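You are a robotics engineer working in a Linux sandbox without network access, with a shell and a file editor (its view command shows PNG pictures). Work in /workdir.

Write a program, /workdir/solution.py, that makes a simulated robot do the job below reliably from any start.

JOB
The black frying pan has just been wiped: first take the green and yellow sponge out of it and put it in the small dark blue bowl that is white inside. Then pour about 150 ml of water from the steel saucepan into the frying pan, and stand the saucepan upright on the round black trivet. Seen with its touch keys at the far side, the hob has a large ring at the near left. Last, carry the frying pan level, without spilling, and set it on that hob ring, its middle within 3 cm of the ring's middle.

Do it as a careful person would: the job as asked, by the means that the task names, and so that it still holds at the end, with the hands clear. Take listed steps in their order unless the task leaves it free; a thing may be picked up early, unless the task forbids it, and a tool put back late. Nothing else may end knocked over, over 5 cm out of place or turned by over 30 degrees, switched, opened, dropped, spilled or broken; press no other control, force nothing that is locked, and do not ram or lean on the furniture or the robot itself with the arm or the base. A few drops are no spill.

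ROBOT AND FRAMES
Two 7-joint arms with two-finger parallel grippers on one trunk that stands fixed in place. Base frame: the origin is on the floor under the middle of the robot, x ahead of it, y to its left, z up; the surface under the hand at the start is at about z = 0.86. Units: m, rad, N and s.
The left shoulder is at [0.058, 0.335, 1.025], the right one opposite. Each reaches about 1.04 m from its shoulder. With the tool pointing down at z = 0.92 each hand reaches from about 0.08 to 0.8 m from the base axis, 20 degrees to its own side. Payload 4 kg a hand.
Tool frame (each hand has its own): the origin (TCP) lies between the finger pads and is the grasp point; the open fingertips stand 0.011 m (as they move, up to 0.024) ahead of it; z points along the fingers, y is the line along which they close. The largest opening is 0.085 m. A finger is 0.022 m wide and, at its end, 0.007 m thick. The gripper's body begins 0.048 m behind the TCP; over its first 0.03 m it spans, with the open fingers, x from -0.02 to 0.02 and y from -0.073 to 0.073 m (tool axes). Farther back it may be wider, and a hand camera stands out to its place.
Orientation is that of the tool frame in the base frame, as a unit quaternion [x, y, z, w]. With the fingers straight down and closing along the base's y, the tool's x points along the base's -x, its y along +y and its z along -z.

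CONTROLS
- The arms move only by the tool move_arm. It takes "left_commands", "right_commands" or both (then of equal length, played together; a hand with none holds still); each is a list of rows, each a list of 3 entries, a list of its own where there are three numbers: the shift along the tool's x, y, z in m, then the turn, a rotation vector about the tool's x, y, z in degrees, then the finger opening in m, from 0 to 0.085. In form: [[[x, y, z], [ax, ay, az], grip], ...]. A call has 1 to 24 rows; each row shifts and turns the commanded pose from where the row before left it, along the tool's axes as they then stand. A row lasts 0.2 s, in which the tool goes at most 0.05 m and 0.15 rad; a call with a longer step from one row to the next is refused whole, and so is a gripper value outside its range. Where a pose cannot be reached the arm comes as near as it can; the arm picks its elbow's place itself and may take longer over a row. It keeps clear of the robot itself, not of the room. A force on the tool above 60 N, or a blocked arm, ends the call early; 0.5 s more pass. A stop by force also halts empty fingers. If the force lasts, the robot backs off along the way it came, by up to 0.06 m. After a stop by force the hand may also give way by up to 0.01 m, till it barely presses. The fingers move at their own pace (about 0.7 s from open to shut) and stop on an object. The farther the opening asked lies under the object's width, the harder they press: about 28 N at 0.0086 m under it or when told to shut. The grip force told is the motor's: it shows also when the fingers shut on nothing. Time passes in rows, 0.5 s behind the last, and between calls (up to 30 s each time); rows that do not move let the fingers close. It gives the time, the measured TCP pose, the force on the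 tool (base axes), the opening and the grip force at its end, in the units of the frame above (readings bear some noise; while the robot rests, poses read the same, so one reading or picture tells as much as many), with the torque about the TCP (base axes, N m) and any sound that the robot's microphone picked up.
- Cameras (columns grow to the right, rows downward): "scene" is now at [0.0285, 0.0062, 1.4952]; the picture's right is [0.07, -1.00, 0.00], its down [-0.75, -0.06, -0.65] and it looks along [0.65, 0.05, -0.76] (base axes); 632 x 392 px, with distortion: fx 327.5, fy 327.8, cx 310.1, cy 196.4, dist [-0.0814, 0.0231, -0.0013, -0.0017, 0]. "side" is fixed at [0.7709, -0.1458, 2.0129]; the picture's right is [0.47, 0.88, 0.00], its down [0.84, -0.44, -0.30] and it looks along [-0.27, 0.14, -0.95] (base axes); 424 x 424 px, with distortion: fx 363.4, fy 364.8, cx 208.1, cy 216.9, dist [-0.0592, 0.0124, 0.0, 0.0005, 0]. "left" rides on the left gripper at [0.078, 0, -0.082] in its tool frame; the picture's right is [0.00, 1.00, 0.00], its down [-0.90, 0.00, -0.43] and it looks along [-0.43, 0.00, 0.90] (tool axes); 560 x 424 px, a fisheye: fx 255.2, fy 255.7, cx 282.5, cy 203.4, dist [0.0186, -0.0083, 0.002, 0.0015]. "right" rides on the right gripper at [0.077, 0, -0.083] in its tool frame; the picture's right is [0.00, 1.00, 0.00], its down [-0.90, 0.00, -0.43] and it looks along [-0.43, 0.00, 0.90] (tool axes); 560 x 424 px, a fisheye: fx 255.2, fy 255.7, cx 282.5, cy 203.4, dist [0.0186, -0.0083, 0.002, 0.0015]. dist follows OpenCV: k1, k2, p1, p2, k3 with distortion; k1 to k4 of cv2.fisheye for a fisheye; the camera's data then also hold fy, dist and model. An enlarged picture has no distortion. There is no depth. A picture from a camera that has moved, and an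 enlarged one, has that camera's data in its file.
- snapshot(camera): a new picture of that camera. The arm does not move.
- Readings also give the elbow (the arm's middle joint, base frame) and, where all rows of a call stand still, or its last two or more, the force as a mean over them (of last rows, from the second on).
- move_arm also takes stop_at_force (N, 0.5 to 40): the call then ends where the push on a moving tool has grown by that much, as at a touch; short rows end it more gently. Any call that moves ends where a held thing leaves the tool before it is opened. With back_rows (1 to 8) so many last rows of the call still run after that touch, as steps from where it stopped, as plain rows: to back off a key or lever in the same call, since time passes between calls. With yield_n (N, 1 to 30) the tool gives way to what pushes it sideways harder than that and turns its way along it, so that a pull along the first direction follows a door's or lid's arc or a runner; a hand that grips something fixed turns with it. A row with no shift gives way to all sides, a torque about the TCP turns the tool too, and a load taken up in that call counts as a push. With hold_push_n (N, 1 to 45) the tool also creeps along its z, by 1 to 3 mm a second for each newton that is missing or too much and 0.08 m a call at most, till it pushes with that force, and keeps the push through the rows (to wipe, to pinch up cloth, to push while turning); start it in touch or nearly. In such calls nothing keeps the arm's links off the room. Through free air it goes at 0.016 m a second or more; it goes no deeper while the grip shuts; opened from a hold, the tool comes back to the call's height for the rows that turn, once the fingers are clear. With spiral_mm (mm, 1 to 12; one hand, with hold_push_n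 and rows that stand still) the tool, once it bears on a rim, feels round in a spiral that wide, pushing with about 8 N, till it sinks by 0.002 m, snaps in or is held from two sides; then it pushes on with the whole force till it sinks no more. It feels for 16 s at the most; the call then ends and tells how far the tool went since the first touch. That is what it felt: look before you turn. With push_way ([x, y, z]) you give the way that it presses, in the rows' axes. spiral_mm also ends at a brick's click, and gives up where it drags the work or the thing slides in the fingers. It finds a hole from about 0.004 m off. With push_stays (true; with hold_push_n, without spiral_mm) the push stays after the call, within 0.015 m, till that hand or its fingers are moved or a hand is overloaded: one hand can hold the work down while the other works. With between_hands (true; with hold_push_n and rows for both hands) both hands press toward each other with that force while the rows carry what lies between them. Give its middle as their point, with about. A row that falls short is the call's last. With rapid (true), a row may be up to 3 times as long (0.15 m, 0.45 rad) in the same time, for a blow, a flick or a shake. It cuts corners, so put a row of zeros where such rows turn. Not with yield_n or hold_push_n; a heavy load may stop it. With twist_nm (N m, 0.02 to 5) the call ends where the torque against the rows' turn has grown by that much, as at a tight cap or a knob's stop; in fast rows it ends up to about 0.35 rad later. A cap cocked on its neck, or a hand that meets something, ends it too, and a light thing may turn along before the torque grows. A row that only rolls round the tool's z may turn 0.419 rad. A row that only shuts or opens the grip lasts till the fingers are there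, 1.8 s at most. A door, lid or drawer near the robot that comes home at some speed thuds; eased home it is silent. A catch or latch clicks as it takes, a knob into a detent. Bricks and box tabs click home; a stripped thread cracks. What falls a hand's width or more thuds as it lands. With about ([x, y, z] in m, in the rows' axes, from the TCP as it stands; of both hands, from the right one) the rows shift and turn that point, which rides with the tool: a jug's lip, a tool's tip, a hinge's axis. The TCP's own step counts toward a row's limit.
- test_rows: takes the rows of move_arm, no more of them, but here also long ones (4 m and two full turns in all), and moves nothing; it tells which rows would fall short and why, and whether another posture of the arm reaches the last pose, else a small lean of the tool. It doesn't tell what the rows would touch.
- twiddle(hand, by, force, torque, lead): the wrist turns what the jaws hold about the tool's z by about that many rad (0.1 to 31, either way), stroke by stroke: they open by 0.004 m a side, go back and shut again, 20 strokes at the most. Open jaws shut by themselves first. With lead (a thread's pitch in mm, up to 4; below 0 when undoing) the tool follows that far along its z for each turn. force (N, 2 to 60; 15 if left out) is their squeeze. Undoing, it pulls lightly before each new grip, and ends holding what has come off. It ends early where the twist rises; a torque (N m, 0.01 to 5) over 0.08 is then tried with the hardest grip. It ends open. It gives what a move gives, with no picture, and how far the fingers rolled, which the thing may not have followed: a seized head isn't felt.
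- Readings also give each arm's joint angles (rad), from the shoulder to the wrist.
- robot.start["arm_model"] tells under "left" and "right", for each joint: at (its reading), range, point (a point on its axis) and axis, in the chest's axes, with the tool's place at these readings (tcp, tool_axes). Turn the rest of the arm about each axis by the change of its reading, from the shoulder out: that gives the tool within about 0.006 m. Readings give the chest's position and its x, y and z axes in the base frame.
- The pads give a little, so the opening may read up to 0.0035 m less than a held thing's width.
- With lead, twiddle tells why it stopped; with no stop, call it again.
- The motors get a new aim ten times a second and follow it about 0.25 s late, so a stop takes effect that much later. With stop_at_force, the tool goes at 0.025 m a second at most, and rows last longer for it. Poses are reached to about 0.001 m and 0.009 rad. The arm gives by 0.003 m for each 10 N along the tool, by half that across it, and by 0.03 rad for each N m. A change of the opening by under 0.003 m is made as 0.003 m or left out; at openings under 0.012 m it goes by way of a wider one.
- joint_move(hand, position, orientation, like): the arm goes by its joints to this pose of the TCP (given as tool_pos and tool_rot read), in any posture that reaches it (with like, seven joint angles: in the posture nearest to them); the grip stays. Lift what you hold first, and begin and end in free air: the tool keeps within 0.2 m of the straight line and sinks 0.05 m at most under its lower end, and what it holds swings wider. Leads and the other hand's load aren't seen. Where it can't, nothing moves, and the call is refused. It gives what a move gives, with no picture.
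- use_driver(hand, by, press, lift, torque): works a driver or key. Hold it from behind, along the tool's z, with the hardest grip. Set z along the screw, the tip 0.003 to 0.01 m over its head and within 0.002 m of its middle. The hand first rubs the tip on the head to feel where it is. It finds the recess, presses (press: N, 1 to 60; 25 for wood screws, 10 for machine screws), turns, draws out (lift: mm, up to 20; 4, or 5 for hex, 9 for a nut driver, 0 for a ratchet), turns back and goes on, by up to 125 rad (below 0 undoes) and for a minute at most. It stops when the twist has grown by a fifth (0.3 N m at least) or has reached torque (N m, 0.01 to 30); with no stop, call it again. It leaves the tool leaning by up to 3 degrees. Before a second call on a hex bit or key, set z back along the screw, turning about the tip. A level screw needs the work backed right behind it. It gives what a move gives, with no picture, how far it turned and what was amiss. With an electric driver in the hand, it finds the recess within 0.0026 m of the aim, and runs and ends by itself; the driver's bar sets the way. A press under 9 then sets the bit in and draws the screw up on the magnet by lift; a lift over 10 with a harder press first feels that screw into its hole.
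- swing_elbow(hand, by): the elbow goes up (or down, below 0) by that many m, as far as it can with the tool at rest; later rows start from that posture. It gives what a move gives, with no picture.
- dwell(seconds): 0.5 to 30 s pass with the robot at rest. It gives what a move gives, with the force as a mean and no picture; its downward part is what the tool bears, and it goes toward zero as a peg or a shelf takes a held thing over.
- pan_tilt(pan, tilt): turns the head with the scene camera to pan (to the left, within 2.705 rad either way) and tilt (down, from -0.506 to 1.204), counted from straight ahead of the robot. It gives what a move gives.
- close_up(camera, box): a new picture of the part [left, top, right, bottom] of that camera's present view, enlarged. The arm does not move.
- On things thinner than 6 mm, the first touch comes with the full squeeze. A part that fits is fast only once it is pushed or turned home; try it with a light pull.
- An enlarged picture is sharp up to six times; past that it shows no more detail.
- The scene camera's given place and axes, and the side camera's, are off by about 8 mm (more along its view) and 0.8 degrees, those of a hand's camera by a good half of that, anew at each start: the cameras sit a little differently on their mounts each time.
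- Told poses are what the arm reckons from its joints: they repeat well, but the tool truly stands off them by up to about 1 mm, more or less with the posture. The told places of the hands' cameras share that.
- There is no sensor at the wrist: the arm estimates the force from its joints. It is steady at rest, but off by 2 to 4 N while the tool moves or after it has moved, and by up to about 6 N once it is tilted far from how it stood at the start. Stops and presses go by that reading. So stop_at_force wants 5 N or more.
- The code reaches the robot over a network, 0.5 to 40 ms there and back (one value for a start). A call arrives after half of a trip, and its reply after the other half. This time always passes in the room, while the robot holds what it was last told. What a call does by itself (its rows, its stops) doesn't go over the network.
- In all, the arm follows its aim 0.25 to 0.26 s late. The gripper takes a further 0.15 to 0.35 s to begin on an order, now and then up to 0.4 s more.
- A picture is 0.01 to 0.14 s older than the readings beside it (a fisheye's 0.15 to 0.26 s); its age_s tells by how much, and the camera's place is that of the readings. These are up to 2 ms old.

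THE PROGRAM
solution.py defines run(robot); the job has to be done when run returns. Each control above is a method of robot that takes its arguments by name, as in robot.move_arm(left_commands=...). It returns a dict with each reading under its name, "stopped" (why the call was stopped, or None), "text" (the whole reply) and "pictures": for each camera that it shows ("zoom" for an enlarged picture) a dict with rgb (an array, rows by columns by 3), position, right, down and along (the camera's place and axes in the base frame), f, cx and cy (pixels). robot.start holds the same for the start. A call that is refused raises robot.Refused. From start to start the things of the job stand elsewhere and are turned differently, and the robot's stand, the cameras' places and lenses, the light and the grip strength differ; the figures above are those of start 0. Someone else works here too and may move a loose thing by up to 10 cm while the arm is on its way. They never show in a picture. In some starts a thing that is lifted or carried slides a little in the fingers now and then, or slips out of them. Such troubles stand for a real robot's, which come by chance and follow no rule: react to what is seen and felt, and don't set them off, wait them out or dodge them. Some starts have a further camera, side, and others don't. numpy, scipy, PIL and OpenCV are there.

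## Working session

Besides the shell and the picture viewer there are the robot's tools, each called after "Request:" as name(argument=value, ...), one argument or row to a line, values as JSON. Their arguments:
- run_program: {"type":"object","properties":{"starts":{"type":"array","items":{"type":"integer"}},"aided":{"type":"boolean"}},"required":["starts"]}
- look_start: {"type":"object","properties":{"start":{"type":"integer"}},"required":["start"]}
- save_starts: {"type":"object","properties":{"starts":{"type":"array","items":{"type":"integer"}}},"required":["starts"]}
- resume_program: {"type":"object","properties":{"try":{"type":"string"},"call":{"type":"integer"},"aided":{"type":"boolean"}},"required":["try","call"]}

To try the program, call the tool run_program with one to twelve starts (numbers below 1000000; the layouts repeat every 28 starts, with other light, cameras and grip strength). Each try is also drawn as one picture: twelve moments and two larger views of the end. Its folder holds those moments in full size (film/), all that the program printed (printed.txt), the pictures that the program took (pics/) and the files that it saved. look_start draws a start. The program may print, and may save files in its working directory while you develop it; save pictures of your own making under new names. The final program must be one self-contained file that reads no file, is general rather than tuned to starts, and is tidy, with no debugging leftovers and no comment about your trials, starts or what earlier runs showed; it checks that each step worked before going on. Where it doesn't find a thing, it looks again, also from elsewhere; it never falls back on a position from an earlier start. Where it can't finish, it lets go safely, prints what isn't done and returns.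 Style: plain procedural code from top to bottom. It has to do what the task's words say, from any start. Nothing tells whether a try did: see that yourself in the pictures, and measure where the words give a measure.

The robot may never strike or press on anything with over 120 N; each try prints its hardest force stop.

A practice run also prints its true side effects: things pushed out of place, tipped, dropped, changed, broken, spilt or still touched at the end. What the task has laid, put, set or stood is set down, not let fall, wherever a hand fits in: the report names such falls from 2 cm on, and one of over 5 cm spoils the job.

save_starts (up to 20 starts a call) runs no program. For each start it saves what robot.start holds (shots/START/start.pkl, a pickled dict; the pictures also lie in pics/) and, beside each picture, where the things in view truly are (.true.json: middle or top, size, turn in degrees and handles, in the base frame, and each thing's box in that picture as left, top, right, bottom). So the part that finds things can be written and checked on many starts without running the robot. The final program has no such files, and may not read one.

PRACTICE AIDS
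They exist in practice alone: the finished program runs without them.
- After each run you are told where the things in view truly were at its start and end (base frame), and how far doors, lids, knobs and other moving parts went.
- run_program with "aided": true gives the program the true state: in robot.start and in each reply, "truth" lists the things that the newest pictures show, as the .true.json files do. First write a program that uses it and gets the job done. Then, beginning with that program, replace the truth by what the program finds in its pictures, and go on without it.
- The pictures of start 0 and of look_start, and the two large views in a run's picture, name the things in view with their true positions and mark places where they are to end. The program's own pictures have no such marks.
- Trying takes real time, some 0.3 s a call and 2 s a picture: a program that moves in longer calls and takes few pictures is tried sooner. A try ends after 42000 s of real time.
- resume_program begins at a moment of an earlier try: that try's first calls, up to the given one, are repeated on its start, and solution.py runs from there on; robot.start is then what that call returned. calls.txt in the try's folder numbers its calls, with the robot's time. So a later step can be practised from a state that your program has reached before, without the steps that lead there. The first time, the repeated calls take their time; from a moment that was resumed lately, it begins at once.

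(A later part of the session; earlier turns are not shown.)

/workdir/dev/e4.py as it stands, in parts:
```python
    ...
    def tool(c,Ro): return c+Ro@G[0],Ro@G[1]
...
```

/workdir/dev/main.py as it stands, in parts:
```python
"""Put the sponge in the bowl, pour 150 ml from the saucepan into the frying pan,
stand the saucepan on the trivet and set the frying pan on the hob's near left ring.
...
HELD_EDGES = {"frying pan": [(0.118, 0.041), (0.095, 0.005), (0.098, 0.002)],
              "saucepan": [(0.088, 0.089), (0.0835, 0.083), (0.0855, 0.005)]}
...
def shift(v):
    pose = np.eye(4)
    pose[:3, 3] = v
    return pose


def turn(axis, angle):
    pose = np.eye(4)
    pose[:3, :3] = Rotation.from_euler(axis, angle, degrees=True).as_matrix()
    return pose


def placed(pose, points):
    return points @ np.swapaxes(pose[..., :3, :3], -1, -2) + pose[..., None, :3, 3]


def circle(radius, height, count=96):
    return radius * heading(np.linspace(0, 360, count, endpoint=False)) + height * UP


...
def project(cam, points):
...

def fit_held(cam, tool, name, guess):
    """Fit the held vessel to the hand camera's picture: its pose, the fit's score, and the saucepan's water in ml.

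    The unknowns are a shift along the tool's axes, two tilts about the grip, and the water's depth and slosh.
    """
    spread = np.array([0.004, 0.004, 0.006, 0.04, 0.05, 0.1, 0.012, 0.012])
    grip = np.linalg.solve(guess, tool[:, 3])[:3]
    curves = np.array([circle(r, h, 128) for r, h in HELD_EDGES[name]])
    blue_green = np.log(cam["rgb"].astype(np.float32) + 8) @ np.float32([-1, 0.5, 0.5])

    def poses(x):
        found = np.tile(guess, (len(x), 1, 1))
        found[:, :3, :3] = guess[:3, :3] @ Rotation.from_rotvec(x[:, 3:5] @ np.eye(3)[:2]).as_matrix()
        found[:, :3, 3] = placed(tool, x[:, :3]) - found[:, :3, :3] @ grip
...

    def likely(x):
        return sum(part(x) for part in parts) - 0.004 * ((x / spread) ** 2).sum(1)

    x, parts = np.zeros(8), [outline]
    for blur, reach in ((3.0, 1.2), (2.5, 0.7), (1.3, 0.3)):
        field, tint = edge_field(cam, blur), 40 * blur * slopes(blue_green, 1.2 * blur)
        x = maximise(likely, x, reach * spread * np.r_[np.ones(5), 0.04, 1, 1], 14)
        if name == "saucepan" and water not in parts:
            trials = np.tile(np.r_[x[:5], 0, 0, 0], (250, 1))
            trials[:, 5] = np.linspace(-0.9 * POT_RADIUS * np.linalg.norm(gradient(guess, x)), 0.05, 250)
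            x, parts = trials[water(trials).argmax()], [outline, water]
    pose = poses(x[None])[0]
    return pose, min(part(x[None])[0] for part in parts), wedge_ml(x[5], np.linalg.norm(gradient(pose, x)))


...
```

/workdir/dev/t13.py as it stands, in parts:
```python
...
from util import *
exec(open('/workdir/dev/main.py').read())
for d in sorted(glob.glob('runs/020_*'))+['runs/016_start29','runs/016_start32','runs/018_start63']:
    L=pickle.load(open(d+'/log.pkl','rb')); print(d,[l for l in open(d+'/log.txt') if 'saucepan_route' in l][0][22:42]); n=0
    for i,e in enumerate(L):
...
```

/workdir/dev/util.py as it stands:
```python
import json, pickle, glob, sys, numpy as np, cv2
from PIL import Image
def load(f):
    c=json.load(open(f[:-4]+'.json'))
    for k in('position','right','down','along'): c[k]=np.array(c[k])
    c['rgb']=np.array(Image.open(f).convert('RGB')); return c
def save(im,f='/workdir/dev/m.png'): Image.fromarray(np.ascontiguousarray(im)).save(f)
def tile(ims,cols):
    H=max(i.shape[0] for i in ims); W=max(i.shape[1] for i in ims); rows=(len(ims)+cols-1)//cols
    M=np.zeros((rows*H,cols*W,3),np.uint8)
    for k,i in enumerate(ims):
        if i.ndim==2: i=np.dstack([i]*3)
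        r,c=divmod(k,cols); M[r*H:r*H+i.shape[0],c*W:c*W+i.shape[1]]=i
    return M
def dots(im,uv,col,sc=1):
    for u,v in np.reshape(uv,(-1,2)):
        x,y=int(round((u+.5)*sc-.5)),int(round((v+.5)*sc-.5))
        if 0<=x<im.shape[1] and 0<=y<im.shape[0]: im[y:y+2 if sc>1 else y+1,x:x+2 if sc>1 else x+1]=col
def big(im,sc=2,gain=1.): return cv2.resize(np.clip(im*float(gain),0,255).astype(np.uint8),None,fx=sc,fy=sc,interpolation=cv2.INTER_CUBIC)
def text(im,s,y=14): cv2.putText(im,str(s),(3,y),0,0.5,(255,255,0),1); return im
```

```bash
cd /workdir; cat > dev/t14.py <<'E'
import sys,time,glob; sys.path.insert(0,'/workdir/dev')
from util import *
from multiprocessing import Pool
src=open('/workdir/dev/main.py').read()
exec(src)
g={}; exec(src.replace('if name == "saucepan" and water not in parts','if False'),g); dry=g['fit_held']
jobs=[]
for d in sorted(glob.glob('runs/020_*'))+['runs/016_start29','runs/016_start32','runs/018_start63','runs/018_start67']:
    L=pickle.load(open(d+'/log.pkl','rb')); n=0
    for i,e in enumerate(L):
        for c in e['calls']:
            if c[0]=='held' and c[1]=='saucepan' and c[3][2,2]>0.98 and n<(1 if '020' in d else 3): n+=1; jobs.append((d,i,e['cam'],c))
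def f(j):
    d,i,cam,(_,name,tool,guess,first)=j; out='%s %d'%(d[-7:],i)
    nominal=tool@np.linalg.inv(first)
    for fn,dz,pv in ((fit_held,0,0),(dry,0,0),(dry,0.015,0),(dry,0,7)):
        sag=shift([0.0845,0,0.068+dz])@turn('y',-2.3)@turn('x',pv)@shift([-0.0845,0,-0.068])
        pose,score,ml=fn(cam,tool,name,nominal@sag)
        rel=np.linalg.solve(nominal,pose); r=Rotation.from_matrix(rel[:3,:3]).as_rotvec(degrees=True)
        out+=' | %4.1f %4.1f z%3.0f s%.2f'%(r[0],r[1],1000*np.linalg.solve(pose,tool[:,3])[2],score)
    return out
cv2.setNumThreads(1)
with Pool() as p: print('\n'.join(p.map(f,jobs)))
E
time python3 dev/t14.py
```

```text
start56 11 | -0.3  0.4 z 76 s0.40 |  1.5  1.2 z 79 s0.42 | -0.7 -1.1 z 72 s0.40 |  1.6  1.2 z 79 s0.42
start58 11 | -0.5  2.4 z 76 s0.42 | -0.4  2.5 z 77 s0.43 | -0.4  2.4 z 77 s0.43 |  1.2  1.2 z 82 s0.43
start60 11 | -1.1  2.2 z 66 s0.38 | -0.3  3.4 z 76 s0.43 | -1.1  2.2 z 66 s0.38 |  1.2  3.5 z 77 s0.43
start61 11 | -2.0  2.6 z 71 s0.39 | -1.8  2.8 z 72 s0.40 | -1.5  1.4 z 62 s0.36 |  0.8  2.9 z 72 s0.38
start64 11 | -0.3 -1.6 z 72 s0.42 |  0.1  0.8 z 81 s0.43 | -0.6 -1.7 z 72 s0.43 |  1.2  2.0 z 84 s0.44
start65 11 | -0.5  1.9 z 68 s0.38 | -0.1  2.4 z 69 s0.39 |  0.1  1.3 z 66 s0.38 |  1.9  2.5 z 71 s0.39
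start68 11 | -1.5  2.3 z 76 s0.41 | -1.4  2.6 z 78 s0.43 |  0.3  1.6 z 74 s0.39 |  1.3  1.7 z 82 s0.42
start86 11 | -0.6  1.9 z 74 s0.42 | -0.5  2.0 z 75 s0.43 | -0.8  1.1 z 70 s0.41 |  1.3  1.1 z 79 s0.43
start88 11 | -1.0  2.6 z 68 s0.39 | -1.3  2.8 z 70 s0.40 | -0.9  1.9 z 66 s0.39 | -0.0  2.8 z 69 s0.39
start89 11 |  0.4  2.9 z 72 s0.38 |  0.8  3.5 z 74 s0.41 |  0.7  3.2 z 73 s0.41 |  1.1  3.6 z 75 s0.41
start92 10 |  0.2  2.5 z 74 s0.37 |  0.9  3.5 z 78 s0.41 |  0.6  2.1 z 73 s0.39 |  1.2  3.2 z 77 s0.41
start96 11 | -0.2 -2.1 z 81 s0.41 | -1.3 -3.6 z 76 s0.42 | -1.2 -3.7 z 75 s0.42 | -0.2 -3.0 z 78 s0.42
start29 11 |  0.1 -1.5 z 68 s0.45 |  0.1 -1.4 z 69 s0.45 |  0.7 -2.4 z 65 s0.45 |  0.5 -1.8 z 68 s0.45
start29 13 | -0.4 -2.2 z 66 s0.43 | -0.4 -1.8 z 68 s0.44 | -0.3 -1.9 z 67 s0.44 |  0.4 -2.0 z 68 s0.44
start29 25 |  0.9 -3.1 z 68 s0.57 |  1.2 -3.4 z 67 s0.57 |  1.3 -3.6 z 66 s0.57 |  1.3 -3.6 z 66 s0.57
start32 11 |  0.5 -2.0 z 71 s0.51 |  0.6 -2.0 z 70 s0.51 |  0.7 -2.2 z 70 s0.51 |  2.9 -2.1 z 73 s0.47
start32 16 |  2.5 -1.6 z101 s0.57 |  3.8 -1.9 z 99 s0.59 |  4.4  4.3 z 44 s0.40 |  4.0 -2.1 z 99 s0.59
start32 21 |  3.6 -2.3 z 70 s0.53 |  3.5 -2.3 z 69 s0.53 |  3.7 -2.4 z 69 s0.53 |  4.1 -2.6 z 69 s0.53
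start63 11 | -0.1 -3.6 z 71 s0.50 | -0.4 -4.0 z 74 s0.49 | -2.5 -5.5 z 69 s0.49 |  2.3 -1.3 z 78 s0.52
start63 16 | -2.0  2.2 z 86 s0.46 | -2.0  2.7 z 80 s0.48 | -2.3 -5.5 z 72 s0.46 |  0.1 -3.1 z 75 s0.48
start67 13 |  0.6  0.2 z 99 s0.50 | -0.3 -1.9 z 91 s0.50 | -0.3 -4.4 z 82 s0.45 |  0.2 -1.6 z 92 s0.50
real	0m46.256s
user	1m18.650s
sys	0m1.953s
```

```bash
cd /workdir; cat > dev/t15.py <<'E'
import sys,time,glob; sys.path.insert(0,'/workdir/dev')
from util import *
exec(open('/workdir/dev/main.py').read())
ims=[]
for d,i in (('020_start88',11),('020_start88',12),('016_start32',11),('016_start32',24)):
    e=pickle.load(open('runs/'+d+'/log.pkl','rb'))[i]; _,name,tool,guess,first=[c for c in e['calls'] if c[0]=='held'][0]
    pose,score,ml=fit_held(e['cam'],tool,name,guess)
    im=big(e['cam']['rgb'],1.5,1.2)
    for (r,h),col in zip(HELD_EDGES[name],((255,0,0),(0,255,0),(0,200,255))): dots(im,project(e['cam'],placed(pose,circle(r,h,96))),col,1.5)
    ims.append(text(im,d+str(i)))
save(tile(ims,2))
E
python3 dev/t15.py
```

```text
(no output)
```

View /workdir/dev/m.png

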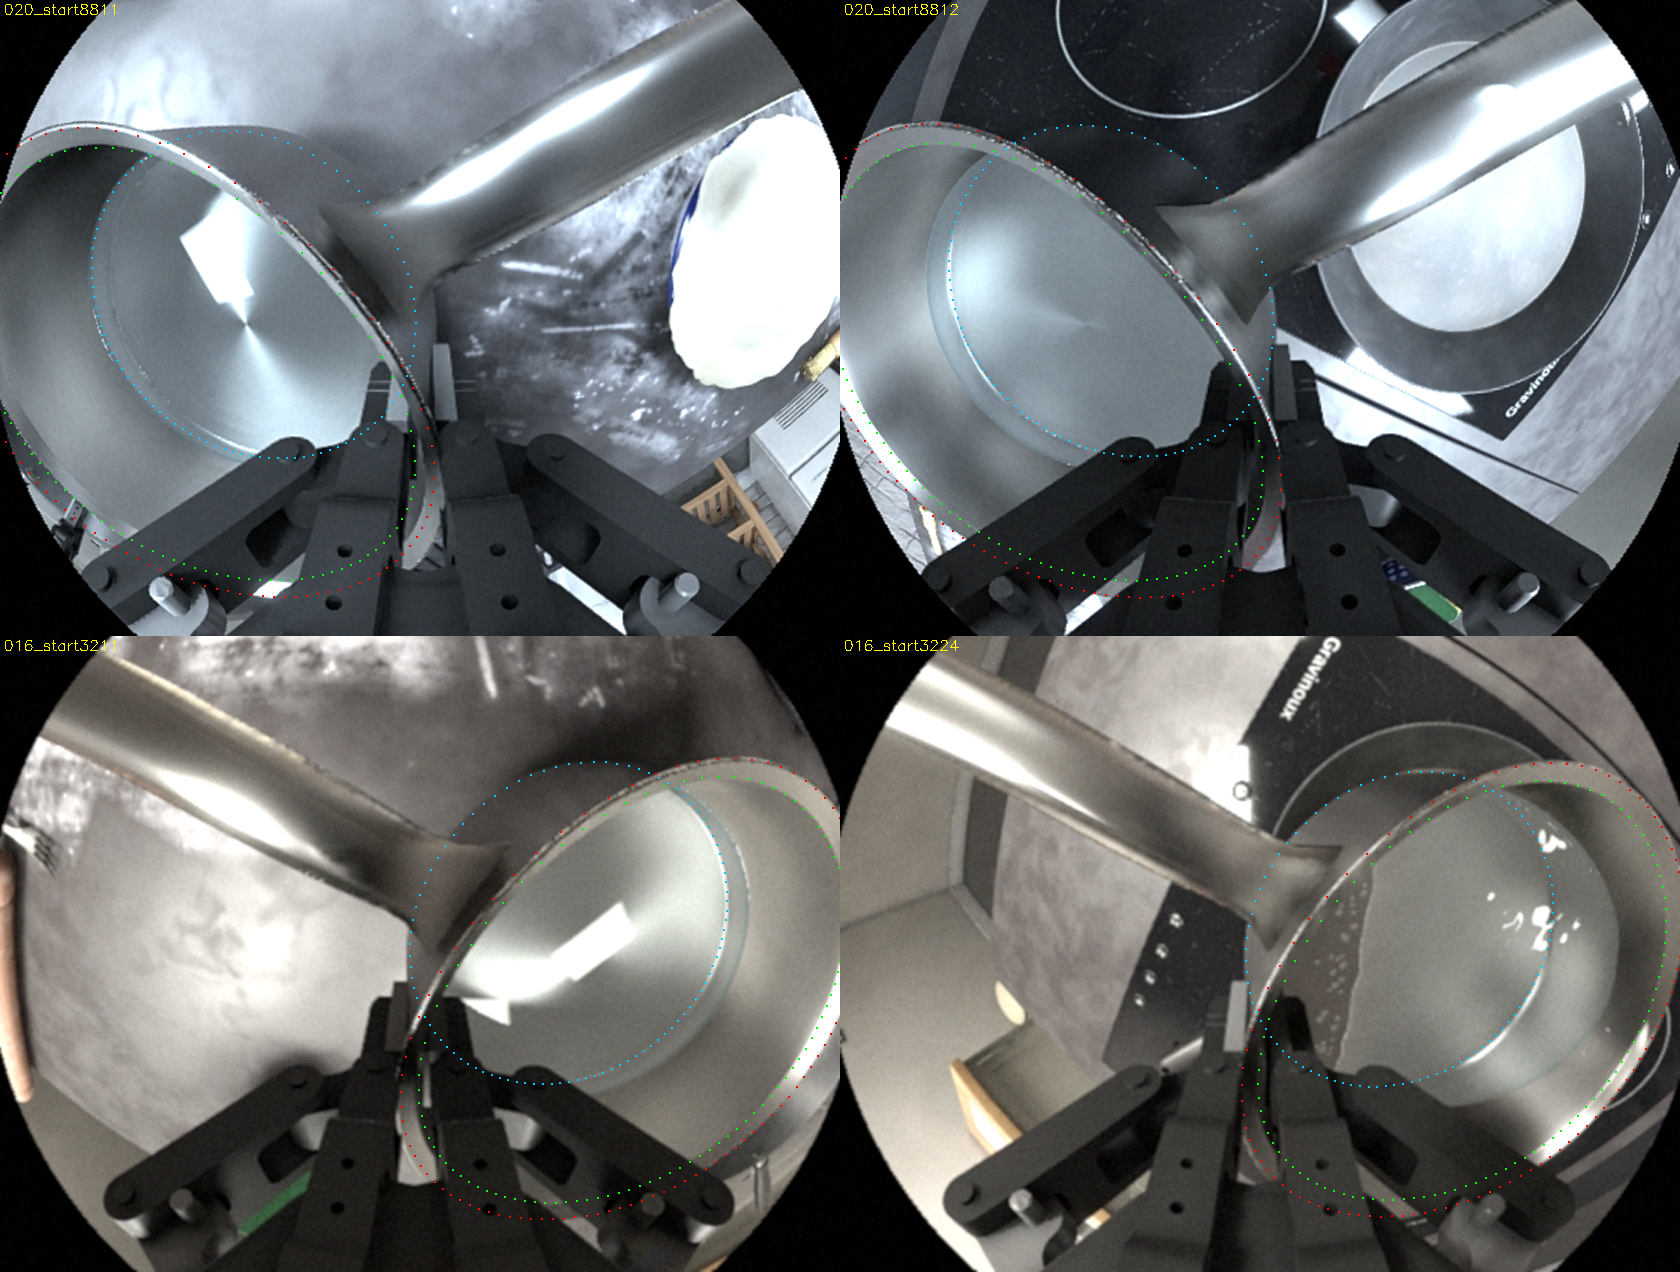

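```bash
cd /workdir; cat > dev/t14.py <<'E'
import sys,time,glob; sys.path.insert(0,'/workdir/dev')
from util import *
from multiprocessing import Pool
src=open('/workdir/dev/main.py').read().replace("[0.004, 0.004, 0.006, 0.04, 0.05,",sys.argv[1])
exec(src)
jobs=[]
for d in sorted(glob.glob('runs/020_*'))+['runs/016_start29','runs/016_start32','runs/018_start63','runs/018_start67']:
    L=pickle.load(open(d+'/log.pkl','rb')); n=0
    for i,e in enumerate(L):
        for c in e['calls']:
            if c[0]=='held' and c[1]=='saucepan' and c[3][2,2]>0.98 and n<(1 if '020' in d else 3): n+=1; jobs.append((d,i,e['cam'],c))
def f(j):
    d,i,cam,(_,name,tool,guess,first)=j; out='%s %d'%(d[-7:],i)
    nominal=tool@np.linalg.inv(first)
    for fn,dz,pv in ((fit_held,0,0),(fit_held,0.015,0),(fit_held,0.028,0),(fit_held,0,7)):
        sag=shift([0.0845,0,0.068+dz])@turn('y',-2.3)@turn('x',pv)@shift([-0.0845,0,-0.068])
        pose,score,ml=fn(cam,tool,name,nominal@sag)
        rel=np.linalg.solve(nominal,pose); r=Rotation.from_matrix(rel[:3,:3]).as_rotvec(degrees=True)
        out+=' | %4.1f %4.1f z%3.0f s%.2f %3.0f'%(r[0],r[1],1000*np.linalg.solve(pose,tool[:,3])[2],score,ml)
    return out
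cv2.setNumThreads(1)
with Pool() as p: print('\n'.join(p.map(f,jobs)))
E
time python3 dev/t14.py "[0.004, 0.004, 0.009, 0.03, 0.014,"
```

```text
start56 11 | -0.9 -2.2 z 68 s0.41 449 | -1.0 -2.3 z 68 s0.41 448 | -1.0 -2.4 z 67 s0.41 442 |  0.6 -1.6 z 69 s0.40 445
start58 11 | -0.4 -2.4 z 70 s0.41 398 | -0.4 -2.5 z 70 s0.41 398 | -0.4 -2.6 z 70 s0.41 398 | -0.2 -2.4 z 70 s0.40 404
start60 11 | -0.6 -2.1 z 68 s0.35 475 | -0.1 -2.0 z 68 s0.35 476 | -0.3 -2.4 z 67 s0.35 453 |  0.2 -2.0 z 68 s0.35 454
start61 11 | -1.3 -0.2 z 55 s0.33 136 | -1.3 -0.2 z 55 s0.33 139 | -1.4 -0.4 z 54 s0.33 131 | -0.1 -2.1 z 64 s0.31 398
start64 11 | -0.6 -1.7 z 72 s0.43 479 | -0.6 -1.7 z 72 s0.42 482 | -0.6 -1.8 z 71 s0.42 480 |  0.1 -1.7 z 72 s0.42 478
start65 11 | -0.8 -0.4 z 55 s0.34 128 | -1.0 -0.9 z 52 s0.34 107 | -1.3 -1.6 z 49 s0.34  66 |  0.9 -1.5 z 67 s0.30 401
start68 11 | -0.6 -2.3 z 70 s0.38 396 | -0.6 -2.4 z 70 s0.37 388 | -0.5 -2.4 z 70 s0.38 381 |  0.5 -1.9 z 70 s0.36 378
start86 11 | -0.4 -2.2 z 70 s0.41 357 | -0.5 -2.4 z 69 s0.41 353 | -0.8 -2.6 z 69 s0.41 347 |  0.7 -1.8 z 71 s0.40 351
start88 11 | -0.8  0.6 z 60 s0.34 180 | -0.8  0.5 z 59 s0.33 173 | -2.1 -1.5 z 49 s0.31  64 |  0.5 -1.4 z 64 s0.31 368
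start89 11 | -1.0 -1.9 z 67 s0.37 490 | -1.1 -2.3 z 66 s0.38 489 | -1.2 -2.5 z 65 s0.38 488 | -0.3 -1.4 z 68 s0.37 492
start92 10 | -0.8 -2.1 z 70 s0.37 470 | -0.8 -2.2 z 69 s0.37 473 | -0.7 -2.2 z 69 s0.37 477 | -0.2 -1.9 z 70 s0.37 483
start96 11 | -0.3 -2.6 z 79 s0.42 371 | -0.3 -2.7 z 79 s0.42 368 | -0.4 -2.7 z 79 s0.42 370 |  0.4 -2.0 z 80 s0.41 378
start29 11 |  0.3 -2.0 z 67 s0.45 466 |  0.4 -2.0 z 67 s0.45 472 |  0.6 -2.3 z 66 s0.45 470 |  2.0 -2.9 z 67 s0.43 440
start29 13 | -0.4 -2.2 z 66 s0.43 459 | -0.3 -2.3 z 66 s0.43 459 | -0.2 -2.4 z 65 s0.42 458 |  0.9 -2.3 z 66 s0.43 454
start29 25 |  0.4 -2.6 z 69 s0.56 318 |  0.6 -2.6 z 69 s0.56 319 |  0.5 -2.7 z 69 s0.56 316 |  1.2 -2.9 z 68 s0.57 308
start32 11 |  0.6 -2.0 z 70 s0.51 398 |  0.7 -2.2 z 70 s0.51 398 |  0.7 -2.2 z 70 s0.51 396 |  2.9 -2.2 z 73 s0.47 372
start32 16 |  2.2 -1.4 z101 s0.58 360 |  0.8 -2.6 z 52 s0.23 854 |  2.1 -0.7 z 26 s0.33 305 |  5.3 -1.2 z103 s0.58 364
start32 21 |  3.3 -2.2 z 69 s0.53 395 |  3.4 -2.3 z 69 s0.53 392 |  3.4 -2.3 z 69 s0.53 393 |  4.0 -2.5 z 70 s0.53 394
start63 11 |  0.2 -2.7 z 73 s0.49 402 |  0.1 -2.9 z 73 s0.49 399 |  1.7 -3.8 z 63 s0.33 127 |  1.0 -2.4 z 74 s0.50 404
start63 16 | -0.3 -2.4 z 77 s0.49 367 | -0.3 -2.7 z 76 s0.49 364 | -0.4 -2.7 z 76 s0.48 361 |  0.3 -2.1 z 78 s0.49 368
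start67 13 | -1.0 -1.4 z 96 s0.49 384 | -0.9 -1.6 z 96 s0.49 383 |  0.3 -1.7 z 93 s0.49 397 |  1.3 -1.2 z 94 s0.49 407
real	0m53.762s
user	1m31.673s
sys	0m1.908s
```

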